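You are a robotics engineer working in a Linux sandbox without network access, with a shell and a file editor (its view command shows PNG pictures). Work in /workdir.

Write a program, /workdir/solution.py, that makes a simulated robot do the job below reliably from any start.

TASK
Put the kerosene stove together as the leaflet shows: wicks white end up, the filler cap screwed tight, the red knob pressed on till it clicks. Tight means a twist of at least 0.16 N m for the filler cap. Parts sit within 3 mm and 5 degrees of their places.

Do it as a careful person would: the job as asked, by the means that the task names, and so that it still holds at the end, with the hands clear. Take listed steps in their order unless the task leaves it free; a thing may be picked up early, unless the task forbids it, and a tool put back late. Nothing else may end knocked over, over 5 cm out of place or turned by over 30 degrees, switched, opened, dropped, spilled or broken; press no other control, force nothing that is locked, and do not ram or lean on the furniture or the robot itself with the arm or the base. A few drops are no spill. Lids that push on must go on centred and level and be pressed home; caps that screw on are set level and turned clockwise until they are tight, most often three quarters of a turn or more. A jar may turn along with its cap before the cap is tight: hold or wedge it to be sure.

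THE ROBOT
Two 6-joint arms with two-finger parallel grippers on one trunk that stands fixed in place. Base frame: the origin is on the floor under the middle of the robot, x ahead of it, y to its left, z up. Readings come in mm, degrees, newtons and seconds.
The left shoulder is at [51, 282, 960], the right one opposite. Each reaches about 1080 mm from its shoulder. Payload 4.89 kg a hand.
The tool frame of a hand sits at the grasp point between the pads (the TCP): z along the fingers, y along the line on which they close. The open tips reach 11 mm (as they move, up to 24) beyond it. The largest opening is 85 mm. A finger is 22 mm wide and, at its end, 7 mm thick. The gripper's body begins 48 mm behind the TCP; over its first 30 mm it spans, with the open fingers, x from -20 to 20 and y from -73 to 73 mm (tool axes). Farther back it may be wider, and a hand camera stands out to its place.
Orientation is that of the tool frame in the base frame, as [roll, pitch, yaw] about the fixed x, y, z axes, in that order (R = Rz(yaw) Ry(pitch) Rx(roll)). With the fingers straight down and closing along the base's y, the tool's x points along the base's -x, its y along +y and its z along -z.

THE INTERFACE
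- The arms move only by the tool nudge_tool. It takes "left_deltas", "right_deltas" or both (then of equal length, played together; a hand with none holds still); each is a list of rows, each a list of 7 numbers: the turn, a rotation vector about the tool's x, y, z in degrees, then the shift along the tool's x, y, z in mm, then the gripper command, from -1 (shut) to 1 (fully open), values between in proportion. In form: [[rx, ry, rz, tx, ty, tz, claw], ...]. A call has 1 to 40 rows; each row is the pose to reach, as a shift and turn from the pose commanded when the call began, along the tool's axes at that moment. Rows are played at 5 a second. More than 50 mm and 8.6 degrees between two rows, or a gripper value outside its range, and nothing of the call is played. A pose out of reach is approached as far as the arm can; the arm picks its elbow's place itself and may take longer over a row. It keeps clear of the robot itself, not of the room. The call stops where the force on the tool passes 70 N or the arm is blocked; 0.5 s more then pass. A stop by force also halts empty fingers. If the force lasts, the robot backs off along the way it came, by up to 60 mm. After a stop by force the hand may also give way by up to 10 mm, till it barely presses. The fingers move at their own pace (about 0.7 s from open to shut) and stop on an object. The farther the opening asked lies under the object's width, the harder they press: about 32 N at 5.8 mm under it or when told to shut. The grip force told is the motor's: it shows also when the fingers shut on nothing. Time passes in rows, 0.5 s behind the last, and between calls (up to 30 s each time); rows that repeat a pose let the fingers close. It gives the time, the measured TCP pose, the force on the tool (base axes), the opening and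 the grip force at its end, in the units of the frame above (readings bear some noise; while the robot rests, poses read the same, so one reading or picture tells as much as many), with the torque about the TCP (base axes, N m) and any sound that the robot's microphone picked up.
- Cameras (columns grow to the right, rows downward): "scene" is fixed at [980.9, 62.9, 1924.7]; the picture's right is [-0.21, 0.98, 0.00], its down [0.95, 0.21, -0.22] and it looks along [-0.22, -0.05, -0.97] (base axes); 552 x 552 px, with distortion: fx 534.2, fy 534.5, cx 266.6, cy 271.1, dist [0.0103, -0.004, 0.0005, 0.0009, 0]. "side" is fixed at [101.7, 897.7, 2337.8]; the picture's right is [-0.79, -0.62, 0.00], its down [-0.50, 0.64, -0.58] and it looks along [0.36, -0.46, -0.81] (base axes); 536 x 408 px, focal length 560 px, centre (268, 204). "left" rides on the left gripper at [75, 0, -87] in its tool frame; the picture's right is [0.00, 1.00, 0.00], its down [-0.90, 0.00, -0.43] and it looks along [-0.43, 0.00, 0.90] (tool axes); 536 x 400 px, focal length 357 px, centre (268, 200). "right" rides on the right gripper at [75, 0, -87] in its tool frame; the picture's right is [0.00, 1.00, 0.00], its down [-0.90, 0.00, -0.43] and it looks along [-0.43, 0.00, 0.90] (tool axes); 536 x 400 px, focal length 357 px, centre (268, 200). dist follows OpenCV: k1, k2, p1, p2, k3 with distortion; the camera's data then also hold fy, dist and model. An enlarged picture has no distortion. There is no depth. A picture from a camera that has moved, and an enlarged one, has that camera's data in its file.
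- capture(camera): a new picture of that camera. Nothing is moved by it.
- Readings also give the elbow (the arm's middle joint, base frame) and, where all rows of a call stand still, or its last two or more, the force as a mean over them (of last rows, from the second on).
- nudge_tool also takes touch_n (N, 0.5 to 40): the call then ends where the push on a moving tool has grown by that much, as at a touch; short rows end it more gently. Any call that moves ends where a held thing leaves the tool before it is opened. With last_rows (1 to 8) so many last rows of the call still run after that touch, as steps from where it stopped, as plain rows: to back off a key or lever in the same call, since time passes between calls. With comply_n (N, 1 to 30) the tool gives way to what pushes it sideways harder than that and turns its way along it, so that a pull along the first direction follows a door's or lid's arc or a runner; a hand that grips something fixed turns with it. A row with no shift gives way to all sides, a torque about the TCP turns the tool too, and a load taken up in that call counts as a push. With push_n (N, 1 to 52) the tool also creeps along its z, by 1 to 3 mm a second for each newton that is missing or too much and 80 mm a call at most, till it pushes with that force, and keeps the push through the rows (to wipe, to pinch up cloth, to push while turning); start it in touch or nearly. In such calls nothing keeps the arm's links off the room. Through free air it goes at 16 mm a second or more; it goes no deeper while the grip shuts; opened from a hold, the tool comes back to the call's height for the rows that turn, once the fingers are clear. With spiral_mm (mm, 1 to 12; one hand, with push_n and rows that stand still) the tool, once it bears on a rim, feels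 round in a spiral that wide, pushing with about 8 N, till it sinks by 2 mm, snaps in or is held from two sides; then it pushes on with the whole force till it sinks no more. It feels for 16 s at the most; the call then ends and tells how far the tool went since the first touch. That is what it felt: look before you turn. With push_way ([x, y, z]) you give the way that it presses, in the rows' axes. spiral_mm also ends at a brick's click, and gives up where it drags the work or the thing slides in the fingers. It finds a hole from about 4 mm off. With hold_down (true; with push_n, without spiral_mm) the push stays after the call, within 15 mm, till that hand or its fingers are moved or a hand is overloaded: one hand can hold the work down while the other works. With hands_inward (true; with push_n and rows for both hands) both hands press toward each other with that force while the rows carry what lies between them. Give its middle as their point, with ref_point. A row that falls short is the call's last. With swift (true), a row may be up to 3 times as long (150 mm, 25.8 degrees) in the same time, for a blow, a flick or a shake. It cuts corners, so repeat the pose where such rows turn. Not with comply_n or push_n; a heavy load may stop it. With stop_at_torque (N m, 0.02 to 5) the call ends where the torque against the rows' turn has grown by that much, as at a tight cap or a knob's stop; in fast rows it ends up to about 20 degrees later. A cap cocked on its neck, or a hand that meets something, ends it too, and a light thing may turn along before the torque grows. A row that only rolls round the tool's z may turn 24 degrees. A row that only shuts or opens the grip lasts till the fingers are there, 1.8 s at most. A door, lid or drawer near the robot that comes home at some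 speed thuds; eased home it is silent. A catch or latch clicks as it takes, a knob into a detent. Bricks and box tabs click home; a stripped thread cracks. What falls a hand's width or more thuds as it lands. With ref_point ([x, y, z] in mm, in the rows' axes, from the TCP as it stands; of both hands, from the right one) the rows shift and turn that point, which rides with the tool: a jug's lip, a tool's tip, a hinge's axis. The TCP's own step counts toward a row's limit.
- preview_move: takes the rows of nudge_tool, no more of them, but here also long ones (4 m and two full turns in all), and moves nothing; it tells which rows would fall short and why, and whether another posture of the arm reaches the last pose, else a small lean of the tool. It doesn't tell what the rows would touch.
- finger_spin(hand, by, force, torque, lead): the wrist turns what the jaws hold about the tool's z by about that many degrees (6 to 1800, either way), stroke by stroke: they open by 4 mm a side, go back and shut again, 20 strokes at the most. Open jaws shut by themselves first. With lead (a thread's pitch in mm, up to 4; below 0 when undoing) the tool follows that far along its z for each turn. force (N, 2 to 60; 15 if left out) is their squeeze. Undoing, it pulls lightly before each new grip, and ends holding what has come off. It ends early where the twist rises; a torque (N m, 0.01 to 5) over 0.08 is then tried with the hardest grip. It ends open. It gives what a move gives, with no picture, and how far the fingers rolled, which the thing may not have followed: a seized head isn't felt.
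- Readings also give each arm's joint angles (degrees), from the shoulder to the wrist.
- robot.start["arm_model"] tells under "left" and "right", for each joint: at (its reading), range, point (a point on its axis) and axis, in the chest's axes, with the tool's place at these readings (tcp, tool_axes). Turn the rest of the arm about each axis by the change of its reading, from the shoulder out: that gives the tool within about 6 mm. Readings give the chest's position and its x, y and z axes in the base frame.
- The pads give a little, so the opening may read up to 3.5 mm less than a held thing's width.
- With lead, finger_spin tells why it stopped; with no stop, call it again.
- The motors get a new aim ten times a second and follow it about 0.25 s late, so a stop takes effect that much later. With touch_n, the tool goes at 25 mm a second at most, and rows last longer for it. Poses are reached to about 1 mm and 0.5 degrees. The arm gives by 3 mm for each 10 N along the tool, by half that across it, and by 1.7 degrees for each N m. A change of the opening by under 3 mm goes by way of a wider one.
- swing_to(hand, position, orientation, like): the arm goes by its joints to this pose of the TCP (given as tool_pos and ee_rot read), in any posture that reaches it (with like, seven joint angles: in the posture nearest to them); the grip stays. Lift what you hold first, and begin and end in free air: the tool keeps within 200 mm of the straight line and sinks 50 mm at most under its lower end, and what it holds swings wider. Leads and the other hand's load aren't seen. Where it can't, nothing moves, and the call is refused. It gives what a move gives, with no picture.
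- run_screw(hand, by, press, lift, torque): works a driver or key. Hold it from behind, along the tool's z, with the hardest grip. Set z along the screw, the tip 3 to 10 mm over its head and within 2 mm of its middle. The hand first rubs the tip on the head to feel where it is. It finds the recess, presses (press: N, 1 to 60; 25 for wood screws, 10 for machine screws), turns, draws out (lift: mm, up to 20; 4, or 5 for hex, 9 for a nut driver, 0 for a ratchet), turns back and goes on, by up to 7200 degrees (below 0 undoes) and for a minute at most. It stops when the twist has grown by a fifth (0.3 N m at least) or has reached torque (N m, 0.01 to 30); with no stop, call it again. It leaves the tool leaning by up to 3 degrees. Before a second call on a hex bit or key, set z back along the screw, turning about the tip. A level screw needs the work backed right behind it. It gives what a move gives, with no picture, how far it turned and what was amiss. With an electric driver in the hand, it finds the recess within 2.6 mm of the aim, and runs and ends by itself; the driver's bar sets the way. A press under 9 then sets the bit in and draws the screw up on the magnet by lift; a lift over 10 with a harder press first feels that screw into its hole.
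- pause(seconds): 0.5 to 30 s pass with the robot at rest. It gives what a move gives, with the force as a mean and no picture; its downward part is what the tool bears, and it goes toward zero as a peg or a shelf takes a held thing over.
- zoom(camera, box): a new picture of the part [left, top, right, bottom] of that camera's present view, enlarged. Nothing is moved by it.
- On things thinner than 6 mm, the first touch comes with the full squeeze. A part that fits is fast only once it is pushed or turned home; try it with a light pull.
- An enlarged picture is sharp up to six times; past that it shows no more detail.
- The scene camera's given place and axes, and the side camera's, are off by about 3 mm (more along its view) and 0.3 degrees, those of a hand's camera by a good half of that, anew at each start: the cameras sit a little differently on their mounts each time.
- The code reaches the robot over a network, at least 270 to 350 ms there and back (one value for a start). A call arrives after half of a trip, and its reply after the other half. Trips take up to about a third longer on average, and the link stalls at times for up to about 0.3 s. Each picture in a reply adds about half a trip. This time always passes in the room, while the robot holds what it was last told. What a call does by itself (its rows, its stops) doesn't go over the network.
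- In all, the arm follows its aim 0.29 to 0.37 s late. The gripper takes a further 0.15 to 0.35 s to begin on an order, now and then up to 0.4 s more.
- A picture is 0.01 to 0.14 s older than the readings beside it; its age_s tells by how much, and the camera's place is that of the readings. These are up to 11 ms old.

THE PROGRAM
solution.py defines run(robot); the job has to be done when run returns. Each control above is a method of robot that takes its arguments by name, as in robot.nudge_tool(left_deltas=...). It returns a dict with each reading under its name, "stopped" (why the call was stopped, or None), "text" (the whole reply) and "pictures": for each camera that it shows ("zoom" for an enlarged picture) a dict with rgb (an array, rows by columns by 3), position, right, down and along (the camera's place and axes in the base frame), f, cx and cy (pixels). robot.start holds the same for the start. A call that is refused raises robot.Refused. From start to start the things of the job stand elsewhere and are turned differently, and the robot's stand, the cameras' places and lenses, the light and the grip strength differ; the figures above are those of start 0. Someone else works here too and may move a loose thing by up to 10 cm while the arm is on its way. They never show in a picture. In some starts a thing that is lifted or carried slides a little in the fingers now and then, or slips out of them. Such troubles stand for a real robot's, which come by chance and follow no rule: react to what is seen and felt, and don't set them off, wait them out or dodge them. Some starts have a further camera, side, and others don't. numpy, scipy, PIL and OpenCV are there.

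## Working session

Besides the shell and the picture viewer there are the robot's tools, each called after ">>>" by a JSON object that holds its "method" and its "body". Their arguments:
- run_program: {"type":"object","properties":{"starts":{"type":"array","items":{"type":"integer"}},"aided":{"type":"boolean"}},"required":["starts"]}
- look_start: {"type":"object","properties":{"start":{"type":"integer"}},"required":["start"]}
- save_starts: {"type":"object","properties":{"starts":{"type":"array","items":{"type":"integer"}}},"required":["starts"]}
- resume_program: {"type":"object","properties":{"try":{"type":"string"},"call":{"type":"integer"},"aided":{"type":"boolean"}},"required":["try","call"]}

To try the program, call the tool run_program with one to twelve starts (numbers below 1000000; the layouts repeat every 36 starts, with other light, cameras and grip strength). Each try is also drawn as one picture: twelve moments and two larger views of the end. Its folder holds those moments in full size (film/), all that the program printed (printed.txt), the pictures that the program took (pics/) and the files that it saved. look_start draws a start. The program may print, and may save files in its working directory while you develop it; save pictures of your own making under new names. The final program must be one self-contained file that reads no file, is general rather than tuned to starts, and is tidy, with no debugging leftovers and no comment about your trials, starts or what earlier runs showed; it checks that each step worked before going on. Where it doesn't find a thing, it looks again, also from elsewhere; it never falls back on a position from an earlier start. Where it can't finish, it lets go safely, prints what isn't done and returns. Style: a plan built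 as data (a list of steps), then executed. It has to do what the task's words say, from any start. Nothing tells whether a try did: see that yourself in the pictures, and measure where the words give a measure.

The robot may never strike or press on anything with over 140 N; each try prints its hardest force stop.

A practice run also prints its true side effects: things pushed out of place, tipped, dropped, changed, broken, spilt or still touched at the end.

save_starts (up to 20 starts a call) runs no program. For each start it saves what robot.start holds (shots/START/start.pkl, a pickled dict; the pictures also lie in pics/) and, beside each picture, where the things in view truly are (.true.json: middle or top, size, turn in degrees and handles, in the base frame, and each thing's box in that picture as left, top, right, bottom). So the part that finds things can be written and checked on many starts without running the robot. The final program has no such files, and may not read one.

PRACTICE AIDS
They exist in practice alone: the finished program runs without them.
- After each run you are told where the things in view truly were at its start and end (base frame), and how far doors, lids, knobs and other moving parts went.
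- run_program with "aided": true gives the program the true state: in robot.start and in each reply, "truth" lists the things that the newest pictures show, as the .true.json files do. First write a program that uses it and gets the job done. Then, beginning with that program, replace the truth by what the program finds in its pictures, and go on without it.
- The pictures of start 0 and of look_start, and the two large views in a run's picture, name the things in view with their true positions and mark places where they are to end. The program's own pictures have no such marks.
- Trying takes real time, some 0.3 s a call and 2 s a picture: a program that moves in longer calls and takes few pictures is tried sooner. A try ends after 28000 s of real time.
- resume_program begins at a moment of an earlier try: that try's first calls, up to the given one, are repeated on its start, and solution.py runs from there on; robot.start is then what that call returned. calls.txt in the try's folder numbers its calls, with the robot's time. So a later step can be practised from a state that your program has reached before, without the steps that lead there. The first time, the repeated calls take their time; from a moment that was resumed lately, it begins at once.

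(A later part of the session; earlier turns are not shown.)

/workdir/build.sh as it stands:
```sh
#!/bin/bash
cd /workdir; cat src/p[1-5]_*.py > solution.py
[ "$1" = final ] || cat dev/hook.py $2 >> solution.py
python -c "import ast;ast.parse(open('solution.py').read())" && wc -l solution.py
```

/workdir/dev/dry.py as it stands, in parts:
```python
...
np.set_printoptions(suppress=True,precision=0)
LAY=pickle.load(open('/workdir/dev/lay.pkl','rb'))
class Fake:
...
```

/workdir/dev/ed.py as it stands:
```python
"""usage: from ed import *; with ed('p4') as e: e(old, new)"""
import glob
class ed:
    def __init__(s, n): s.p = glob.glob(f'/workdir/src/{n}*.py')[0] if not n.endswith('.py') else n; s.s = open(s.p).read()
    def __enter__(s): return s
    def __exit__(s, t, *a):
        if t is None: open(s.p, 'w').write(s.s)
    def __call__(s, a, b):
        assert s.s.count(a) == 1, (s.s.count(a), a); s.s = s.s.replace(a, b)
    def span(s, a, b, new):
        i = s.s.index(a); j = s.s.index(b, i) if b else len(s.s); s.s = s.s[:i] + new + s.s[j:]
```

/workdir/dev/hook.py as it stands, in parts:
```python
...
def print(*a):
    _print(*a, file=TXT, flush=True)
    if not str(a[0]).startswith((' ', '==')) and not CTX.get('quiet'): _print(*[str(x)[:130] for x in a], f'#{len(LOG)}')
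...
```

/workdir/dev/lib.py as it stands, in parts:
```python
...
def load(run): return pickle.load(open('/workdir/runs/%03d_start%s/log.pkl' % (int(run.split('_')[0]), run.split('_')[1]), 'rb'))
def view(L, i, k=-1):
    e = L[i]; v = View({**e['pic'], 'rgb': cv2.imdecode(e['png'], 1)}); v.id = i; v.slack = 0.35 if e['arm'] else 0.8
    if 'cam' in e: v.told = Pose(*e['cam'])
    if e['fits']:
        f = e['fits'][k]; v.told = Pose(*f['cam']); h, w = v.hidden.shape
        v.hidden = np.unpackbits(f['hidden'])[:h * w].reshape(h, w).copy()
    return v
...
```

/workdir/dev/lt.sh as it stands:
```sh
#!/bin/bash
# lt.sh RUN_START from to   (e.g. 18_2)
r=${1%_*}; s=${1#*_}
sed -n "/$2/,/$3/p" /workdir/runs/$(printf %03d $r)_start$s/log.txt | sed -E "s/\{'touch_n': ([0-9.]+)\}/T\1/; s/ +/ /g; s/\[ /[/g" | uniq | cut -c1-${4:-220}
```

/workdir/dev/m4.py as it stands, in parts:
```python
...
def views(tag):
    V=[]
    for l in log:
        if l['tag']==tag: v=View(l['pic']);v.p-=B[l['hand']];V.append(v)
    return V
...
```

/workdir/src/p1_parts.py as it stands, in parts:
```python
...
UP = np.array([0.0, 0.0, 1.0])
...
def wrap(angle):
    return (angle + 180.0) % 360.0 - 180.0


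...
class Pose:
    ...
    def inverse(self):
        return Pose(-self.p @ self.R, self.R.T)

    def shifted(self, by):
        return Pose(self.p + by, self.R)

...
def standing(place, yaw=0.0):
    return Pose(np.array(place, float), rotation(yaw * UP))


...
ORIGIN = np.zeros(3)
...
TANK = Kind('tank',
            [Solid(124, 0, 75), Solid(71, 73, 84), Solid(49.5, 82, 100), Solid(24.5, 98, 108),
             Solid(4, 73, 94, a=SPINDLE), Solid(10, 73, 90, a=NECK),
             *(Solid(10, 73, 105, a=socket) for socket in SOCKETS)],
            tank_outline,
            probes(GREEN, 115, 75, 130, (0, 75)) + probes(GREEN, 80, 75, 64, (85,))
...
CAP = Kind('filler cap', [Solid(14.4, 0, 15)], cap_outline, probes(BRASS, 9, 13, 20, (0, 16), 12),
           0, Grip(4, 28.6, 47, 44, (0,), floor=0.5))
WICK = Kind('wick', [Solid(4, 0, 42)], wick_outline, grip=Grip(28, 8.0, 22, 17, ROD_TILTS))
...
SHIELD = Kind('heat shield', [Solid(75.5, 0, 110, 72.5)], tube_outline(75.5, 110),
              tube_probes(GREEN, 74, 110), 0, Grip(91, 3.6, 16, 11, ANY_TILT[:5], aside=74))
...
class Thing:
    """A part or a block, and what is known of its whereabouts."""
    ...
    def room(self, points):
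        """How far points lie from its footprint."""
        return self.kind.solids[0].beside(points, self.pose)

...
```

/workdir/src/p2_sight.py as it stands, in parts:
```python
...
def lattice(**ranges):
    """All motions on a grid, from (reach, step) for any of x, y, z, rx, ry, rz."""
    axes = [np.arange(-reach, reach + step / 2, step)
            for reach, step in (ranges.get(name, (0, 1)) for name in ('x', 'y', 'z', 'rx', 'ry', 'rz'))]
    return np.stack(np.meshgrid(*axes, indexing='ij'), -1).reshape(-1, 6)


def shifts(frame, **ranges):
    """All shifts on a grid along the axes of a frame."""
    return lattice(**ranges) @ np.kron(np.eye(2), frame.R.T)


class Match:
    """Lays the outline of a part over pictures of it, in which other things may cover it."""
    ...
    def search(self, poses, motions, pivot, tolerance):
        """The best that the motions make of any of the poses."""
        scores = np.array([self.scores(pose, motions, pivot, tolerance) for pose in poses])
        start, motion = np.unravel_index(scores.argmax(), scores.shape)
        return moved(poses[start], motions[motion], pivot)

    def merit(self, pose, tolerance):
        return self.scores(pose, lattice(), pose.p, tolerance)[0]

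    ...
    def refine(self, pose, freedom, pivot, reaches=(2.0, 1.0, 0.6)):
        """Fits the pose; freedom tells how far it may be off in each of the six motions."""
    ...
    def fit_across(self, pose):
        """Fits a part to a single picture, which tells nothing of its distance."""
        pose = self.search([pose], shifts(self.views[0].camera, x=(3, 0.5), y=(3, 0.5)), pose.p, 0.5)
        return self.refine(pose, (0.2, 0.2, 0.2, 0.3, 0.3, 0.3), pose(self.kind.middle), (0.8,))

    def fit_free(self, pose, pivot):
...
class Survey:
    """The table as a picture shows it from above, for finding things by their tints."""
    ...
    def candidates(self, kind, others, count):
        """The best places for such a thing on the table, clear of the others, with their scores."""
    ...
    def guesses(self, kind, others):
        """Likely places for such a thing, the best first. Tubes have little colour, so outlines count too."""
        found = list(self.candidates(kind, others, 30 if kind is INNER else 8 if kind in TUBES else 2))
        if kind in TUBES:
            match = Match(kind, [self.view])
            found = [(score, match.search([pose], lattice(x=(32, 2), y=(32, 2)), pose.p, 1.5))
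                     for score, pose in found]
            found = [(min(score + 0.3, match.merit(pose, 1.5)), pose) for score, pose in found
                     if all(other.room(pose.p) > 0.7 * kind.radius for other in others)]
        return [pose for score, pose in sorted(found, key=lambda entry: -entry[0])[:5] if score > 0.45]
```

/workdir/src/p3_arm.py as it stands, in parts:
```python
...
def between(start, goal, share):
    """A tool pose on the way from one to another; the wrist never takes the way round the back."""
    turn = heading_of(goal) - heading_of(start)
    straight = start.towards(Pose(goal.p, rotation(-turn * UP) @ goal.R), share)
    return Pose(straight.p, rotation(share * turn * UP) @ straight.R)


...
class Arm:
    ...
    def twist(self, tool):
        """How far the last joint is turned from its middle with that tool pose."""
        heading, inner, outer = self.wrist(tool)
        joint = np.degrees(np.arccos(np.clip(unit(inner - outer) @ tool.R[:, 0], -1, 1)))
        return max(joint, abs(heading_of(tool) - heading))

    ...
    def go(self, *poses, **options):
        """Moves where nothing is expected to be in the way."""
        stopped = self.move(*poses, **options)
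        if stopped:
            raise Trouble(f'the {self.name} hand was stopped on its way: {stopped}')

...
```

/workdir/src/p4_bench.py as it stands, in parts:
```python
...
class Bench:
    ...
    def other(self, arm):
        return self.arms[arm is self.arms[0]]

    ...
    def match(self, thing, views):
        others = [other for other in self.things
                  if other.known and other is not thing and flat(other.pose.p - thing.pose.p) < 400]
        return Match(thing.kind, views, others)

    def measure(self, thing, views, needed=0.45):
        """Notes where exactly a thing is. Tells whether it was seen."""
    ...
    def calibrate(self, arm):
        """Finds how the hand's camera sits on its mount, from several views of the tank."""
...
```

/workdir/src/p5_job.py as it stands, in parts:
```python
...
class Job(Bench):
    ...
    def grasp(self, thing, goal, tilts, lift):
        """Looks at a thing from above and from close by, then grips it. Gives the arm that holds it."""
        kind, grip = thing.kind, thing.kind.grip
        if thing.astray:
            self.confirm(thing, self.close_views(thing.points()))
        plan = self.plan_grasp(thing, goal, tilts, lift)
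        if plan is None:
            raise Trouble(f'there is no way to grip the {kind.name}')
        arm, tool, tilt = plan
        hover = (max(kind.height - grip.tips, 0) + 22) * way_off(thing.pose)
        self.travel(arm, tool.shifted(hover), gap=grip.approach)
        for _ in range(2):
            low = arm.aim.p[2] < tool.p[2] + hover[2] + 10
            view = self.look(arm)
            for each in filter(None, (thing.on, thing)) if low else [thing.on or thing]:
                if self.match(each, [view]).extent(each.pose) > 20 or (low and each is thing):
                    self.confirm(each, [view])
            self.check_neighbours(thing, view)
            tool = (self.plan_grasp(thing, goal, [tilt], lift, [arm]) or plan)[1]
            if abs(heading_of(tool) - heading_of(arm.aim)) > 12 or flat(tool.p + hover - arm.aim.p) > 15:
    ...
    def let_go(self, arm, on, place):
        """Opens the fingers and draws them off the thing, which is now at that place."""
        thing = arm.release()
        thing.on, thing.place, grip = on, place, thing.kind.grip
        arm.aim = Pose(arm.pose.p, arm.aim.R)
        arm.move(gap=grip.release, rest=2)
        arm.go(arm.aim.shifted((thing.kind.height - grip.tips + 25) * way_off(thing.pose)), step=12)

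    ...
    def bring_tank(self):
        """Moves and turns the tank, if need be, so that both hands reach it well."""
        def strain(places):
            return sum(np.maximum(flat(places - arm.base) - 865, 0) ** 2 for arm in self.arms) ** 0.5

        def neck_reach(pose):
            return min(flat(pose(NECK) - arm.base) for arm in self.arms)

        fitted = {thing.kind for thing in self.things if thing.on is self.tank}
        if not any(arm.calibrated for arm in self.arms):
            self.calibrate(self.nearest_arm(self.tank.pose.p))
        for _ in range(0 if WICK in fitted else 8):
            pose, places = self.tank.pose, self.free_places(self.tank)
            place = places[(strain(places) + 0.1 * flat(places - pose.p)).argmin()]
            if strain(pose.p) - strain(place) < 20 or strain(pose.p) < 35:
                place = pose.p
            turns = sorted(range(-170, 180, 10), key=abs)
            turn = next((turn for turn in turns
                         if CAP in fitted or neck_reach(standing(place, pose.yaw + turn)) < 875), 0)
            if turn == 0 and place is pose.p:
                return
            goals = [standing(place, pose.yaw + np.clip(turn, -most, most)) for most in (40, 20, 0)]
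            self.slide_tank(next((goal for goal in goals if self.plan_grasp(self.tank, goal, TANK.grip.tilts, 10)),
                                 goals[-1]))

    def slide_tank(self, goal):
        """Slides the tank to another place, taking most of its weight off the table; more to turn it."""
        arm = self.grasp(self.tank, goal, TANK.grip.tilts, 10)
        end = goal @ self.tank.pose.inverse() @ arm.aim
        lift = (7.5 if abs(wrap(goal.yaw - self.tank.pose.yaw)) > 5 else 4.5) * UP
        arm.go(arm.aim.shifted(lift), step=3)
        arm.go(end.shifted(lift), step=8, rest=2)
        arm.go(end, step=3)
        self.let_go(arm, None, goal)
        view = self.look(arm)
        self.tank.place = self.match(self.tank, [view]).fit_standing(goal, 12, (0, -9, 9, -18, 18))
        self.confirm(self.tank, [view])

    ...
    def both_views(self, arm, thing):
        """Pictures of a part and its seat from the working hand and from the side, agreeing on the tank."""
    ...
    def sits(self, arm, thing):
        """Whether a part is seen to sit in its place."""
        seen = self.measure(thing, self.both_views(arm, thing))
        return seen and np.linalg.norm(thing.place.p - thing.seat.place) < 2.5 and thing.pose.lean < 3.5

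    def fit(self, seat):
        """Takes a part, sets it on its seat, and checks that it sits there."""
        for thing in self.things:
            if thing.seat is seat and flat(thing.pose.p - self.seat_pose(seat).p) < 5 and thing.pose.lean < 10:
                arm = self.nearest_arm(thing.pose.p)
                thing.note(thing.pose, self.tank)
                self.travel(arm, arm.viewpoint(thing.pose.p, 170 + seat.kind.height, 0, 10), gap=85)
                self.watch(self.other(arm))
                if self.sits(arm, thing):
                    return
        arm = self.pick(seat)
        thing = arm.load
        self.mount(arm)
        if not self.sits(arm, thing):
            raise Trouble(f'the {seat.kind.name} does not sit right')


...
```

```bash
cd /workdir && dev/lt.sh 25_54 "CAL" "calibrate the" 190 | grep -v "^ *see \(heat\|pan\|post\|wick\|flame\|outer\|inner\|red\|filler\)" | head -90
```

```text
 CAL right [0.1 -0.5 -1.2] [-1.4 1.4 -0.2] [0.08, 0.06, -0.07] [934.7 -67.1 740.0 lean 0.0 yaw -176.2] scene [-3.9 4.7 0. ]
 24r t47 n13 [933. -66.9 892.5] F[-0.1 -0.1 -0.2] g62.5/0 
 see tank [17] 0.91/320 [934.6 -66.9 740.0 lean 0.0 yaw -176.2]
 26r t50 n8 [935. -66.9 862.7] F[0.4 -0.6 -0.4] g61.8/0 T4 
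 27r t52 n2 [935.1 -66.9 863.5] F[0.4 -0.2 3.1] g47.9/24 
 GRASP tank right head 14 tilt 15 gap 47.9 hold [32.1 -0. 118.4]
 28r t54 n4 [935.2 -66.8 863.5] F[-1.9 -4.1 -9.9] g47.9/24 
 29r t56 n9 [923.2 -29.1 874.4] F[-0.2 -0.3 1.3] g2.8/2 stopped in row 7 (right hand): the held thing left the tool; the commanded pose is now the measured one
bring the tank within reach: the tank slipped out of the fingers
 30r t58 n4 [925.1 -30.7 884.8] F[0.8 -0.2 -1.2] g0.0/17 stopped in row 3 (right hand): the held thing left the tool; the commanded pose is now the measured one
 31r t60 n4 [920.7 -29.8 972.3] F[0.1 -0.4 -0.1] g0.0/18 
 32r t65 n23 [398. -329.5 1038.6] F[-0.7 0.6 0.2] g0.0/17 
 survey tank [[928, -40]]
 see tank [28] 0.68/564 [928.8 -41.5 740.0 lean 0.0 yaw -163.5]
 44r t79 n22 [927.7 -39.7 893.6] F[0.3 0. 0.7] g62.0/0 
 see tank [29] 0.89/308 [928.6 -41.3 740.0 lean 0.0 yaw -163.5]
 46r t82 n8 [929.6 -42.3 863.2] F[0.4 -0.8 0.1] g62.0/0 T4 
 47r t85 n2 [929.3 -41.2 863.3] F[-1.7 4.3 2.1] g48.4/24 
 GRASP tank right head 17 tilt 15 gap 48.4 hold [32.6 -0. 118.8]
 48r t87 n4 [929.3 -41.2 863.3] F[-0.1 3.7 -9.3] g48.4/24 
 49r t89 n6 [914.7 -20.3 864.6] F[3.1 -4. -3.9] g48.3/22 
 50r t91 n4 [914.6 -20.3 864.6] F[2.2 -6.2 2.5] g48.3/22 
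 51r t93 n2 [914.6 -20.4 864.6] F[-0.5 0.1 0.1] g62.0/0 
 52r t95 n4 [913. -16.5 896.3] F[-0.1 0.8 -1. ] g62.0/0 
 see tank [30] 0.91/372 [917.4 -18.6 740.0 lean 0.0 yaw -157.0]
 54r t99 n5 [917.6 -16.7 891. ] F[-0.2 0.3 0.6] g62.0/0 
 see tank [31] 0.92/304 [917.4 -18.7 740.0 lean 0.0 yaw -157.0]
 56r t102 n8 [916.9 -16.4 860.9] F[0.2 0.8 -0.5] g62.0/0 T4 
 57r t105 n2 [917.4 -18.5 863.5] F[-2.5 -6.4 4.2] g48.1/24 
 GRASP tank right head 13 tilt 15 gap 48.1 hold [31.3 0. 116.8]
 58r t107 n4 [917.5 -18.5 863.5] F[-0.2 -3.9 -5.5] g48.1/24 
 59r t108 n5 [917. -17.6 864.3] F[0.3 -3.3 -2.2] g48.2/24 
 60r t110 n4 [917. -17.6 864.3] F[-0.6 -3.6 8.4] g48.2/24 
 61r t113 n2 [916.9 -17.6 864.3] F[-0.4 0.6 0.9] g61.7/0 
 62r t115 n4 [916.3 -17.3 892.2] F[-0.4 0.4 0.9] g61.7/0 
 see tank [32] 0.94/318 [917.4 -17.6 740.0 lean 0.0 yaw -156.2]
 64r t118 n4 [917.9 -16.8 888.4] F[0.5 -0.5 -0.4] g61.7/0 
 see tank [33] 0.89/299 [917.4 -17.9 740.0 lean 0.0 yaw -156.2]
 66r t122 n8 [917.7 -17. 860.4] F[0.5 -0.4 0.1] g61.7/1 T4 TOUCH@8
 67r t124 n2 [917.7 -17.4 863.4] F[-2.3 -3.3 5.3] g48.2/24 
 GRASP tank right head 14 tilt 15 gap 48.2 hold [31.8 -0. 116.1]
 68r t125 n4 [917.7 -17.4 863.4] F[2.4 -3. -5.8] g48.0/24 
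 69r t127 n5 [917.9 -16.5 864.2] F[-1.4 2.5 -2.3] g48.5/24 
 70r t129 n4 [917.9 -16.5 864.2] F[-3. 0.7 9.7] g48.5/24 
 71r t131 n2 [917.9 -16.6 864.1] F[0.6 0. 0.1] g62.0/0 
 72r t133 n4 [916.5 -17.1 891.7] F[-0.5 0.3 -0.4] g62.0/0 
 see tank [34] 0.91/313 [917.1 -17.3 740.0 lean 0.0 yaw -155.3]
 74r t137 n4 [917.6 -17. 888.4] F[0. -0.1 0.6] g62.0/0 
 see tank [35] 0.87/310 [917.1 -17.3 740.0 lean 0.0 yaw -155.3]
 76r t140 n8 [918.2 -17.1 860.5] F[0.1 -0.8 0.5] g62.0/0 T4 TOUCH@8
 77r t142 n2 [918.1 -17.1 863.5] F[-0.4 0. 4.8] g48.1/24 
 GRASP tank right head 15 tilt 15 gap 48.1 hold [31.9 0. 116.2]
 78r t144 n4 [918.2 -17. 863.5] F[-0.8 -1.5 -7.2] g48.1/24 
 79r t146 n4 [918.6 -16. 864.3] F[0.3 -1.3 -3.4] g48.7/24 
 80r t148 n4 [918.4 -16.1 864.3] F[2. 1.6 8.1] g48.7/24 
 81r t150 n2 [918.4 -16.1 864.3] F[-0.1 0.6 1. ] g62.7/0 
 82r t152 n4 [918.6 -17.3 891.4] F[-0.4 0.1 -0.7] g62.7/0 
 see tank [36] 0.90/305 [917.1 -17.1 740.0 lean 0.0 yaw -154.8]
 84r t155 n3 [918.1 -17.8 888.2] F[-0.3 0.2 0.7] g62.7/0 
 see tank [37] 0.91/311 [917.2 -16.9 740.0 lean 0.0 yaw -154.7]
 86r t158 n8 [917.9 -16.1 860.4] F[0.7 0.2 0.5] g62.7/0 T4 TOUCH@8
 87r t161 n2 [917.8 -16.6 863.4] F[-0.3 -0.7 4.6] g48.1/23 
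 GRASP tank right head 15 tilt 15 gap 48.1 hold [31.6 0. 116.2]
 88r t163 n4 [917.9 -16.6 863.5] F[-1.4 0. -13. ] g48.1/23 
 89r t164 n4 [918.9 -16. 864.5] F[2.2 2. -3.7] g49.2/23 
 90r t166 n4 [918.7 -16.1 864.4] F[3.1 1. 8.9] g49.2/24 
 91r t169 n2 [918.7 -16. 864.5] F[0.8 -0.3 0.1] g62.7/0 
 92r t170 n4 [917.8 -16.4 891.4] F[0.6 -0.1 0. ] g62.0/0 
 see tank [38] 0.89/304 [918.0 -16.5 740.0 lean 0.0 yaw -152.8]
 94r t174 n3 [918.1 -16.7 888.1] F[0.2 -0.2 0. ] g62.0/0 
 see tank [39] 0.90/309 [917.9 -16.5 740.0 lean 0.0 yaw -152.8]
 96r t177 n8 [917.2 -16.4 860.5] F[-0.4 -1.1 0.9] g62.0/0 T4 TOUCH@8
 97r t180 n2 [917. -16.5 863.3] F[-0.2 -0.7 5.4] g48.0/24 
 GRASP tank right head 17 tilt 15 gap 48.0 hold [30.3 0. 116.6]
 98r t181 n4 [917.1 -16.5 863.4] F[-1.3 0.1 -9.9] g48.0/24 
 99r t184 n4 [917.2 -13.6 874.6] F[-0.2 -0.4 -0.1] g0.0/19 stopped in row 4 (right hand): the held thing left the tool; the commanded pose is now the measured one
bring the tank within reach: the tank slipped out of the fingers
 100r t186 n4 [916.7 -12.4 980.3] F[0.8 -0.8 0.8] g0.0/19 
 101r t191 n23 [398.7 -328.8 1040.1] F[0.3 -0.6 0.5] g0.0/19 
 survey tank [[919, -16]]
 see tank [50] 0.72/565 [917.9 -16.8 740.0 lean 0.0 yaw -151.9]
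 113r t205 n22 [918.9 -16.2 891.6] F[0.3 -0.6 0. ] g62.1/0 
 see tank [51] 0.90/320 [917.6 -16.7 740.0 lean 0.0 yaw -151.8]
 115r t208 n8 [917.9 -16.9 862.1] F[1. 0.3 0. ] g62.1/0 T4 
 116r t211 n2 [918. -16.4 863.4] F[-0.4 1.4 2.4] g47.9/24 
 GRASP tank right head 18 tilt 15 gap 47.9 hold [31.8 0. 117.9]
 117r t213 n4 [918.1 -16.4 863.4] F[-2.5 1.3 -9.9] g47.9/23 
 118r t215 n4 [920.1 -17.6 874. ] F[0.6 0.7 0.1] g0.0/2 stopped in row 4 (right hand): the held thing left the tool; the commanded pose is now the measured one
bring the tank within reach: the tank slipped out of the fingers
 119r t216 n4 [921.6 -18.1 887.2] F[1.2 0.2 -1.4] g0.0/19 stopped in row 3 (right hand): the held thing left the tool; the commanded pose is now the measured one
```

```bash
cd /workdir && python dev/lv.py 25_51 "[1,3]" 2 1.0 && cd dev && cat > f3.py <<'EOF'
from lib import *
L = load('25_51'); v = view(L, 1); s = Survey(v)
tank = Thing(TANK, standing([854.8, 50.2, 740], 91.7))
m = Match(SHIELD, [v])
for sc, p in s.candidates(SHIELD, [tank], 8):
    q = m.search([p], lattice(x=(32, 2), y=(32, 2)), p.p, 1.5)
    print(round(sc, 2), p.p, q.p, round(m.merit(q, 1.5), 2))
for t in (1.5, 1.0, 0.5): print(t, m.merit(standing([952, -179, 740]), t), m.search([standing([952, -179, 740])], lattice(x=(8, 1), y=(8, 1)), ORIGIN, t).p)
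EOF
python f3.py
```

```text
(536, 1072, 3)
0.81 [ 951.77 -179.82  740.  ] [ 967.77 -203.82  740.  ] 0.46
0.29 [1156.46  355.58  740.  ] [1134.46  339.58  740.  ] 0.23
0.26 [1124.18  403.6   740.  ] [1138.18  421.6   740.  ] 0.22
0.26 [1175.46  227.89  740.  ] [1171.46  235.89  740.  ] 0.28
0.26 [1168.37  651.36  740.  ] [1174.37  665.36  740.  ] 0.16
0.26 [1160.55  480.7   740.  ] [1190.55  490.7   740.  ] 0.17
0.26 [655.18 467.73 740.  ] [639.18 435.73 740.  ] 0.11
0.25 [732.5  195.56 740.  ] [708.5  215.56 740.  ] 0.18
1.5 0.45320821843999415 [ 956. -183.  740.]
1.0 0.45320821843999415 [ 956. -183.  740.]
0.5 0.45320821843999415 [ 956. -183.  740.]
```

View /tmp/v.png

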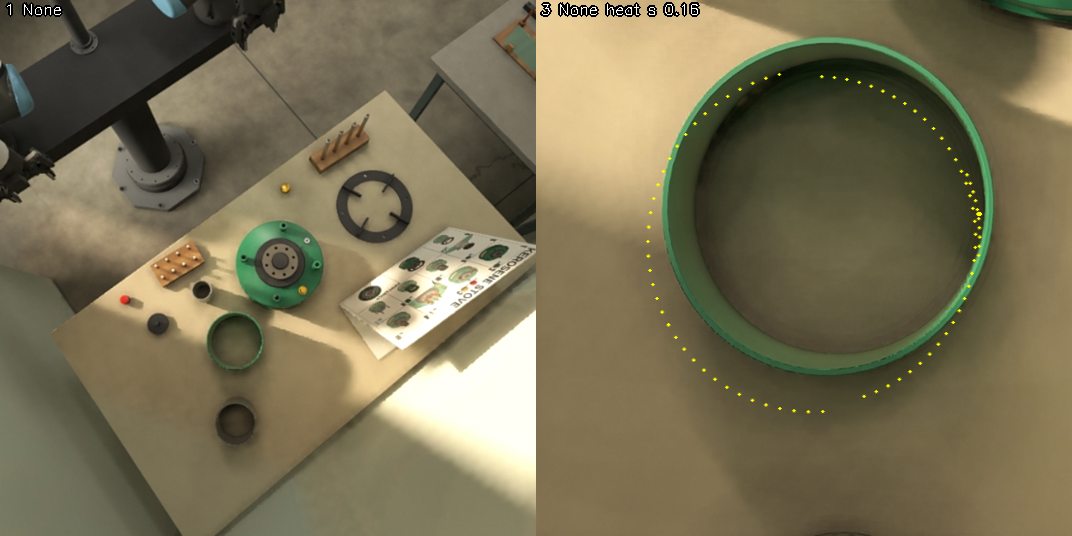

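```bash
cd /workdir && dev/lt.sh 25_8 "found outer" "not where" 150 | head -20;  dev/lt.sh 25_8 "set the outer" "found outer" 150 | grep -v "^ *see \(heat\|pan\|post\|wick\|flame\|inner\|red\|filler\)" | head -20; python dev/lv.py 25_8 "[138,139,140]" 3 0.8
```

```text
found outer chimney on None [1121 -294 792] lean 90 to -172 
 361r t915 n7 [970. -311.1 1016. ] F[-0.4 0.6 -0.9] g85.0/0 
 363r t918 n7 [964.3 -190.4 987.8] F[0. -0.1 0.1] g85.0/0 
 365r t922 n13 [993.1 -430.1 987.8] F[1. -0.2 0.3] g85.0/0 
 see outer chimney [136, 137, 138] 0.77/396 [1168.2 -287.8 792.5 lean 89.6 yaw -79.6]
 367r t928 n15 [1049.6 -355.7 909.3] F[0.4 0.4 -0.1] g16.2/0 
 see outer chimney [139] 0.89/96 [1168.2 -287.6 793.4 lean 89.9 yaw -81.6]
 369r t934 n18 [1050.2 -355.6 826. ] F[0. 0.1 -0.8] g16.2/0 T4 
 see outer chimney [140] 0.42/67 [1168.6 -290.4 793.5 lean 89.9 yaw -81.6]
set the outer chimney on: the outer chimney is not where it was expected
found outer chimney on None [1121 -294 792] lean 90 to -172 
 407r t1056 n7 [970.2 -310.6 1016. ] F[-0.1 0. 0.4] g85.0/0 
 409r t1059 n7 [965.1 -191.9 988.5] F[0.3 -0.6 0.4] g85.0/0 
 411r t1063 n13 [992.2 -432.4 988. ] F[0.5 0.1 -0.7] g85.0/0 
 see outer chimney [165, 166, 167] 0.73/396 [1168.1 -287.9 792.6 lean 89.5 yaw -67.2]
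 see outer chimney [165, 166, 167] 0.73/396 [1168.1 -287.9 792.6 lean 89.5 yaw 37.4]
 see outer chimney [165, 166, 167] 0.73/396 [1168.1 -287.9 792.6 lean 89.5 yaw 86.3]
 see outer chimney [165, 166, 167] 0.73/396 [1168.1 -287.9 792.6 lean 89.5 yaw -67.2]
 see outer chimney [165, 166, 167] 0.73/396 [1168.1 -287.9 792.6 lean 89.5 yaw 37.4]
 see outer chimney [165, 166, 167] 0.73/396 [1168.1 -287.9 792.6 lean 89.5 yaw 86.3]
== set the outer chimney on (553s real, call 315)
 316r t776 n14 [970.3 -266.6 975.7] F[0.2 -0.1 0.1] g15.8/0 
 see outer chimney [110] 0.88/104 [982.7 -316.1 740.0 lean 0.0 yaw 0.0]
 318r t782 n20 [970.9 -265.3 879.6] F[0.9 0. -0.2] g15.8/0 T4 
 see outer chimney [111] 0.77/115 [982.9 -316.2 740.0 lean 0.0 yaw 0.0]
 320r t786 n10 [970.8 -265.4 841.3] F[-0.5 0.8 -0.2] g15.8/0 T4 
 321r t787 n2 [970.8 -265.4 841.4] F[0.1 0.6 0.4] g4.1/26 
 GRASP outer chimney right head 10 tilt 15 gap 4.1 hold [23.3 -51.5 98.7]
 322r t790 n6 [971. -265.5 872.5] F[0.7 0. -0.7] g4.1/26 T12 
 323r t792 n6 [969.6 -263.3 1045.6] F[0.3 0.4 -0.8] g0.0/24 heard: thud
set the outer chimney on: the outer chimney slipped out of the fingers
 324l t793 n11 [665.9 287.1 1092.4] F[1. 0.8 -1.6] g84.9/0 stopped in row 1 (right hand): the held thing left the tool; the commanded pose is now the 
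 325l t796 n11 [400.5 328.6 1040.2] F[0.7 -0.1 -0.2] g84.9/0 
 326r t802 n21 [400.3 -324.5 1036.1] F[-0.2 -0.4 -0.2] g0.0/25 
 see tank [113] 0.95/416 [804.0 52.0 740.0 lean 0.0 yaw 130.2]
 survey outer chimney []
 333r t812 n18 [892.4 -328.7 1042.6] F[0.6 -0.7 -1. ] g85.0/0 
 335r t815 n8 [879.3 -234.7 1023.3] F[0.8 1. -0.1] g85.0/0 
 337r t820 n14 [901.6 -417.7 1023.4] F[0.3 -0.1 -0.2] g85.0/0 
 see outer chimney [118, 119, 120] 0.03/396 [978.7 -318.6 740.0 lean 0.0 yaw 0.0]
(320, 1287, 3)
```

View /tmp/v.png

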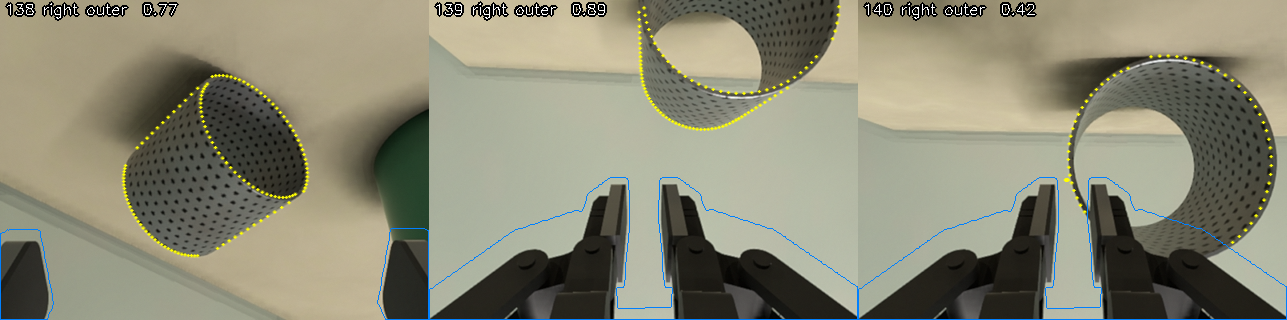

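```bash
cd /workdir && cat > /tmp/e.py <<'EOF'
import sys; sys.path.insert(0,'/workdir/dev')
from ed import *
with ed('p2') as e:
    e('''        """Fits a part to a single picture, which tells nothing of its distance."""
        pose = self.search([pose], shifts(self.views[0].camera, x=(3, 0.5), y=(3, 0.5)), pose.p, 0.5)
        return self.refine(pose, (0.2, 0.2, 0.2, 0.3, 0.3, 0.3), pose(self.kind.middle), (0.8,))
''','''        """Fits a part to a single picture, which tells little of its distance if it is thin."""
        pose = self.search([pose], shifts(self.views[0].camera, x=(3, 0.5), y=(3, 0.5)), pose.p, 0.5)
        freedom = np.repeat([self.kind.radius / 25, 0.3], 3)
        return self.refine(pose, freedom, pose(self.kind.middle), (1.2, 0.8))
''')
    e.span("            match = Match(kind, [self.view])\n", "        return [pose for score, pose in sorted", '''            match = Match(kind, [self.view])
            fits = [(score, match.search([pose], lattice(x=(32, 2), y=(32, 2)), pose.p, 1.5)) for score, pose in found]
            found = [(min(score, 0.46), pose) for score, pose in found[:1]]
            found += [(min(score + 0.3, match.merit(pose, 1.5)), pose) for score, pose in fits
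                      if all(other.room(pose.p) > 0.7 * kind.radius for other in others)]
''')
with ed('p5') as e:
    e("""        arm, tool, tilt = plan
""","""        arm, tool, tilt = plan
        if not arm.calibrated:
            self.calibrate(arm)
""")
    e.span("        seen = self.measure(thing, self.both_views(arm, thing))\n", "    def fit(self", """        if not self.measure(thing, self.both_views(arm, thing)):
            return False
        off = np.linalg.norm(thing.place(thing.kind.middle) - thing.kind.middle - thing.seat.place)
        return off < 3 and np.radians(thing.pose.lean) * thing.kind.size < 2.5

""")
    e("for _ in range(0 if WICK in fitted else 8):", "for slides in range(0 if WICK in fitted else 8):")
    e("""            turn = next((turn for turn in turns
                         if CAP in fitted or neck_reach(standing(place, pose.yaw + turn)) < 875), 0)
""","""            turn = next((turn for turn in turns
                         if CAP in fitted or neck_reach(standing(place, pose.yaw + turn)) < 875 + 4 * slides), 0)
""")
    e.span("    def slide_tank", "        self.let_go(arm, None, goal)", '''    def slide_tank(self, goal):
        """Slides the tank to another place. While it turns it is shuffled to and fro, which eases the twist."""
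        arm = self.grasp(self.tank, goal, TANK.grip.tilts, 10)
        end = goal @ self.tank.pose.inverse() @ arm.aim
        shuffles = int(abs(wrap(goal.yaw - self.tank.pose.yaw)) / 3)
        way = [between(arm.aim, end, share) for share in np.linspace(0, 1, shuffles + 2)]
        way[1:-1] = [pose.shifted(6 * (-1) ** k * pose.R[:, 1]) for k, pose in enumerate(way[1:-1])]
        arm.go(*(pose.shifted(4.5 * UP) for pose in way), step=4 if shuffles else 8, rest=2)
        arm.go(end, step=3)
''')
EOF
python /tmp/e.py && echo "PLAN[:] = PLAN[:3]" > dev/cut.py && ./build.sh dev dev/cut.py
```

```text
1890 solution.py
```

>>> {"method": "run_program", "body": {"starts": [54,38,51,44,90,87]}}

```text
start 54: the program ran to its end; ended at 585 s after 270 calls; force stops 0; side effects: none; picture: runs/026_start54/film.png
truly, at the start (base frame, mm): stove tank middle [934.0, -67.0, 794.0], turned -86.0 degrees; wick middle [742.0, -251.0, 766.0], turned -98.0 degrees; wick middle [737.0, -287.0, 766.0], turned -98.0 degrees; wick middle [732.0, -322.0, 766.0], turned -98.0 degrees; wick middle [727.0, -358.0, 766.0], turned -98.0 degrees; wick middle [779.0, -256.0, 766.0], turned -98.0 degrees; wick middle [775.0, -292.0, 766.0], turned -98.0 degrees; wick middle [770.0, -327.0, 766.0], turned -98.0 degrees; wick middle [765.0, -363.0, 766.0], turned -98.0 degrees; inner chimney middle [772.0, -530.0, 777.0], turned -22.0 degrees; outer chimney middle [965.0, -478.0, 787.0], turned -17.0 degrees; heat shield middle [993.0, -310.0, 795.0], turned 83.0 degrees; flame spreader middle [734.0, -79.0, 753.0], turned -68.0 degrees; stove post middle [713.0, 348.0, 818.0], turned -89.0 degrees; stove post middle [715.0, 302.0, 818.0], turned -89.0 degrees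; stove post middle [716.0, 256.0, 818.0], turned -89.0 degrees
truly, at the end (base frame, mm): stove tank middle [919.0, -19.0, 794.0], turned -66.0 degrees; wick middle [742.0, -251.0, 766.0], turned -98.0 degrees; wick middle [737.0, -287.0, 766.0], turned -98.0 degrees; wick middle [732.0, -322.0, 766.0], turned -98.0 degrees; wick middle [727.0, -358.0, 766.0], turned -98.0 degrees; wick middle [779.0, -256.0, 766.0], turned -98.0 degrees; wick middle [775.0, -292.0, 766.0], turned -98.0 degrees; wick middle [770.0, -327.0, 766.0], turned -98.0 degrees; wick middle [765.0, -363.0, 766.0], turned -98.0 degrees; inner chimney middle [772.0, -530.0, 777.0], turned -22.0 degrees; outer chimney middle [965.0, -478.0, 787.0], turned -17.0 degrees; heat shield middle [993.0, -310.0, 795.0], turned 83.0 degrees; flame spreader middle [734.0, -79.0, 753.0], turned -68.0 degrees; stove post middle [713.0, 348.0, 818.0], turned -89.0 degrees; stove post middle [715.0, 302.0, 818.0], turned -89.0 degrees; stove post middle [716.0, 256.0, 818.0], turned -89.0 degrees
calibrate the hand cameras: the views of the tank do not agree #24
calibrate the hand cameras: the views of the tank do not agree #43
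calibrate the hand cameras: the views of the tank do not agree #62
calibrate the hand cameras: the views of the tank do not agree #81
calibrate the hand cameras: the views of the tank do not agree #100
calibrate the hand cameras: the tank is not where it was expected #117
The stove is put together. #141
END 391s real #141

start 38: the program ran to its end; ended at 93 s after 45 calls; force stops 0; side effects: none; picture: runs/026_start38/film.png
truly, at the start (base frame, mm): stove tank middle [871.0, -9.0, 794.0], turned -88.0 degrees; wick middle [742.0, -190.0, 766.0], turned -93.0 degrees; wick middle [740.0, -226.0, 766.0], turned -93.0 degrees; wick middle [739.0, -262.0, 766.0], turned -93.0 degrees; wick middle [737.0, -298.0, 766.0], turned -93.0 degrees; wick middle [780.0, -192.0, 766.0], turned -93.0 degrees; wick middle [778.0, -228.0, 766.0], turned -93.0 degrees; wick middle [776.0, -264.0, 766.0], turned -93.0 degrees; wick middle [775.0, -300.0, 766.0], turned -93.0 degrees; inner chimney middle [869.0, -467.0, 777.0], turned 122.0 degrees; outer chimney middle [1066.0, -461.0, 787.0], turned -163.0 degrees; heat shield middle [978.0, -251.0, 795.0], turned -85.0 degrees; flame spreader middle [850.0, -265.0, 753.0], turned -89.0 degrees; stove post middle [723.0, 396.0, 818.0], turned -90.0 degrees; stove post middle [723.0, 350.0, 818.0], turned -90.0 degrees; stove post middle [722.0, 304.0, 818.0], turned -90.0 degrees
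truly, at the end (base frame, mm): stove tank middle [819.0, -9.0, 794.0], turned -87.0 degrees; wick middle [742.0, -190.0, 766.0], turned -93.0 degrees; wick middle [740.0, -226.0, 766.0], turned -93.0 degrees; wick middle [739.0, -262.0, 766.0], turned -93.0 degrees; wick middle [737.0, -298.0, 766.0], turned -93.0 degrees; wick middle [780.0, -192.0, 766.0], turned -93.0 degrees; wick middle [778.0, -228.0, 766.0], turned -93.0 degrees; wick middle [776.0, -264.0, 766.0], turned -93.0 degrees; wick middle [775.0, -300.0, 766.0], turned -93.0 degrees; inner chimney middle [869.0, -467.0, 777.0], turned 122.0 degrees; outer chimney middle [1066.0, -461.0, 787.0], turned -163.0 degrees; heat shield middle [978.0, -251.0, 795.0], turned -85.0 degrees; flame spreader middle [850.0, -265.0, 753.0], turned -89.0 degrees; stove post middle [723.0, 396.0, 818.0], turned -90.0 degrees; stove post middle [723.0, 350.0, 818.0], turned -90.0 degrees; stove post middle [722.0, 304.0, 818.0], turned -90.0 degrees
The stove is put together. #25
END 75s real #25

start 51: the program ran to its end; ended at 201 s after 89 calls; force stops 0; side effects: none; picture: runs/026_start51/film.png
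truly, at the start (base frame, mm): stove tank middle [864.0, 49.0, 794.0], turned -178.0 degrees; wick middle [659.0, -128.0, 766.0], turned -95.0 degrees; wick middle [655.0, -164.0, 766.0], turned -95.0 degrees; wick middle [652.0, -200.0, 766.0], turned -95.0 degrees; wick middle [649.0, -236.0, 766.0], turned -95.0 degrees; wick middle [696.0, -132.0, 766.0], turned -95.0 degrees; wick middle [693.0, -168.0, 766.0], turned -95.0 degrees; wick middle [690.0, -204.0, 766.0], turned -95.0 degrees; wick middle [686.0, -239.0, 766.0], turned -95.0 degrees; inner chimney middle [792.0, -171.0, 777.0], turned -72.0 degrees; outer chimney middle [1128.0, -305.0, 787.0], turned 146.0 degrees; heat shield middle [960.0, -179.0, 795.0], turned -91.0 degrees; flame spreader middle [782.0, -332.0, 753.0], turned -71.0 degrees; stove post middle [688.0, 504.0, 818.0], turned -93.0 degrees; stove post middle [685.0, 458.0, 818.0], turned -93.0 degrees; stove post middle [683.0, 412.0, 818.0], turned -93.0 degrees
truly, at the end (base frame, mm): stove tank middle [803.0, 27.0, 794.0], turned -150.0 degrees; wick middle [696.0, -132.0, 766.0], turned -95.0 degrees; inner chimney middle [792.0, -171.0, 777.0], turned -72.0 degrees; outer chimney middle [1128.0, -305.0, 787.0], turned 146.0 degrees; heat shield middle [960.0, -179.0, 795.0], turned -91.0 degrees; flame spreader middle [782.0, -332.0, 753.0], turned -71.0 degrees; stove post middle [688.0, 504.0, 818.0], turned -93.0 degrees; stove post middle [685.0, 458.0, 818.0], turned -93.0 degrees; stove post middle [683.0, 412.0, 818.0], turned -93.0 degrees; stove post middle [680.0, 366.0, 818.0], turned -93.0 degrees; pan support middle [893.0, 406.0, 751.0], turned -159.0 degrees; filler cap middle [681.0, 221.0, 748.0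], turned -146.0 degrees; wick knob middle [666.0, -369.0, 749.0], turned 96.0 degrees; wick block middle [673.0, -184.0, 748.0], turned -95.0 degrees; post block middle [684.0, 435.0, 755.0], turned -93.0 degrees
The stove is put together. #34
END 136s real #34

start 44: the program ran to its end; ended at 121 s after 53 calls; force stops 0; side effects: none; picture: runs/026_start44/film.png
truly, at the start (base frame, mm): stove tank middle [931.0, 171.0, 794.0], turned 179.0 degrees; wick middle [711.0, -140.0, 766.0], turned -64.0 degrees; wick middle [726.0, -173.0, 766.0], turned -64.0 degrees; wick middle [742.0, -205.0, 766.0], turned -64.0 degrees; wick middle [757.0, -237.0, 766.0], turned -64.0 degrees; wick middle [745.0, -124.0, 766.0], turned -64.0 degrees; wick middle [761.0, -156.0, 766.0], turned -64.0 degrees; wick middle [776.0, -189.0, 766.0], turned -64.0 degrees; wick middle [792.0, -221.0, 766.0], turned -64.0 degrees; inner chimney middle [774.0, -318.0, 777.0], turned -68.0 degrees; outer chimney middle [982.0, -316.0, 787.0], turned -152.0 degrees; heat shield middle [989.0, -108.0, 795.0], turned 15.0 degrees; flame spreader middle [679.0, -362.0, 753.0], turned 112.0 degrees; stove post middle [695.0, 557.0, 818.0], turned -94.0 degrees; stove post middle [692.0, 511.0, 818.0], turned -94.0 degrees; stove post middle [688.0, 465.0, 818.0], turned -94.0 degrees
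truly, at the end (base frame, mm): stove tank middle [807.0, 46.0, 794.0], turned -139.0 degrees; wick middle [711.0, -140.0, 766.0], turned -64.0 degrees; wick middle [745.0, -124.0, 766.0], turned -64.0 degrees; wick middle [761.0, -156.0, 766.0], turned -64.0 degrees; inner chimney middle [774.0, -318.0, 777.0], turned -68.0 degrees; outer chimney middle [982.0, -316.0, 787.0], turned -152.0 degrees; heat shield middle [989.0, -108.0, 795.0], turned 15.0 degrees; flame spreader middle [679.0, -362.0, 753.0], turned 112.0 degrees; stove post middle [695.0, 557.0, 818.0], turned -94.0 degrees; stove post middle [692.0, 511.0, 818.0], turned -94.0 degrees; stove post middle [688.0, 465.0, 818.0], turned -94.0 degrees; stove post middle [685.0, 420.0, 818.0], turned -94.0 degrees; pan support middle [879.0, 440.0, 751.0], turned 174.0 degrees; filler cap middle [684.0, 175.0, 748.0], turned -145.0 degrees; wick knob middle [835.0, -391.0, 749.0], turned 102.0 degrees; wick block middle [751.0, -181.0, 748.0], turned -64.0 degrees
The stove is put together. #26
END 94s real #26

start 90: the program ran to its end; ended at 495 s after 287 calls; force stops 0; side effects: none; picture: runs/026_start90/film.png
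truly, at the start (base frame, mm): stove tank middle [934.0, -67.0, 794.0], turned -86.0 degrees; wick middle [742.0, -251.0, 766.0], turned -98.0 degrees; wick middle [737.0, -287.0, 766.0], turned -98.0 degrees; wick middle [732.0, -322.0, 766.0], turned -98.0 degrees; wick middle [727.0, -358.0, 766.0], turned -98.0 degrees; wick middle [779.0, -256.0, 766.0], turned -98.0 degrees; wick middle [775.0, -292.0, 766.0], turned -98.0 degrees; wick middle [770.0, -327.0, 766.0], turned -98.0 degrees; wick middle [765.0, -363.0, 766.0], turned -98.0 degrees; inner chimney middle [772.0, -530.0, 777.0], turned -22.0 degrees; outer chimney middle [965.0, -478.0, 787.0], turned -17.0 degrees; heat shield middle [993.0, -310.0, 795.0], turned 83.0 degrees; flame spreader middle [734.0, -79.0, 753.0], turned -68.0 degrees; stove post middle [713.0, 348.0, 818.0], turned -89.0 degrees; stove post middle [715.0, 302.0, 818.0], turned -89.0 degrees; stove post middle [716.0, 256.0, 818.0], turned -89.0 degrees
truly, at the end (base frame, mm): stove tank middle [917.0, -22.0, 794.0], turned -73.0 degrees; wick middle [742.0, -251.0, 766.0], turned -98.0 degrees; wick middle [737.0, -287.0, 766.0], turned -98.0 degrees; wick middle [732.0, -322.0, 766.0], turned -98.0 degrees; wick middle [727.0, -358.0, 766.0], turned -98.0 degrees; wick middle [779.0, -256.0, 766.0], turned -98.0 degrees; wick middle [775.0, -292.0, 766.0], turned -98.0 degrees; wick middle [770.0, -327.0, 766.0], turned -98.0 degrees; wick middle [765.0, -363.0, 766.0], turned -98.0 degrees; inner chimney middle [772.0, -530.0, 777.0], turned -22.0 degrees; outer chimney middle [965.0, -478.0, 787.0], turned -17.0 degrees; heat shield middle [993.0, -310.0, 795.0], turned 83.0 degrees; flame spreader middle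 [734.0, -79.0, 753.0], turned -68.0 degrees; stove post middle [713.0, 348.0, 818.0], turned -89.0 degrees; stove post middle [715.0, 302.0, 818.0], turned -89.0 degrees; stove post middle [716.0, 256.0, 818.0], turned -89.0 degrees
calibrate the hand cameras: the views of the tank do not agree #24
calibrate the hand cameras: the views of the tank do not agree #40
calibrate the hand cameras: the views of the tank do not agree #56
calibrate the hand cameras: the views of the tank do not agree #72
calibrate the hand cameras: the views of the tank do not agree #88
calibrate the hand cameras: the views of the tank do not agree #104
calibrate the hand cameras: the views of the tank do not agree #120
calibrate the hand cameras: the views of the tank do not agree #136
calibrate the hand cameras: the views of the tank do not agree #152
calibrate the hand cameras: the views of the tank do not agree #168
calibrate the hand cameras: the views of the tank do not agree #184
calibrate the hand cameras: the views of the tank do not agree #200
Not done: calibrate the hand cameras #200
END 368s real #200

start 87: the program ran to its end; ended at 203 s after 89 calls; force stops 0; side effects: none; picture: runs/026_start87/film.png
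truly, at the start (base frame, mm): stove tank middle [864.0, 49.0, 794.0], turned -178.0 degrees; wick middle [659.0, -128.0, 766.0], turned -95.0 degrees; wick middle [655.0, -164.0, 766.0], turned -95.0 degrees; wick middle [652.0, -200.0, 766.0], turned -95.0 degrees; wick middle [649.0, -236.0, 766.0], turned -95.0 degrees; wick middle [696.0, -132.0, 766.0], turned -95.0 degrees; wick middle [693.0, -168.0, 766.0], turned -95.0 degrees; wick middle [690.0, -204.0, 766.0], turned -95.0 degrees; wick middle [686.0, -239.0, 766.0], turned -95.0 degrees; inner chimney middle [792.0, -171.0, 777.0], turned -72.0 degrees; outer chimney middle [1128.0, -305.0, 787.0], turned 146.0 degrees; heat shield middle [960.0, -179.0, 795.0], turned -91.0 degrees; flame spreader middle [782.0, -332.0, 753.0], turned -71.0 degrees; stove post middle [688.0, 504.0, 818.0], turned -93.0 degrees; stove post middle [685.0, 458.0, 818.0], turned -93.0 degrees; stove post middle [683.0, 412.0, 818.0], turned -93.0 degrees
truly, at the end (base frame, mm): stove tank middle [803.0, 29.0, 794.0], turned -148.0 degrees; wick middle [659.0, -128.0, 766.0], turned -95.0 degrees; wick middle [655.0, -164.0, 766.0], turned -95.0 degrees; wick middle [652.0, -200.0, 766.0], turned -95.0 degrees; wick middle [649.0, -236.0, 766.0], turned -95.0 degrees; wick middle [696.0, -132.0, 766.0], turned -95.0 degrees; wick middle [693.0, -168.0, 766.0], turned -95.0 degrees; wick middle [690.0, -204.0, 766.0], turned -95.0 degrees; wick middle [686.0, -239.0, 766.0], turned -95.0 degrees; inner chimney middle [792.0, -171.0, 777.0], turned -72.0 degrees; outer chimney middle [1128.0, -305.0, 787.0], turned 146.0 degrees; heat shield middle [960.0, -179.0, 795.0], turned -91.0 degrees; flame spreader middle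 [782.0, -332.0, 753.0], turned -71.0 degrees; stove post middle [688.0, 504.0, 818.0], turned -93.0 degrees; stove post middle [685.0, 458.0, 818.0], turned -93.0 degrees; stove post middle [683.0, 412.0, 818.0], turned -93.0 degrees
The stove is put together. #34
END 137s real #34
```

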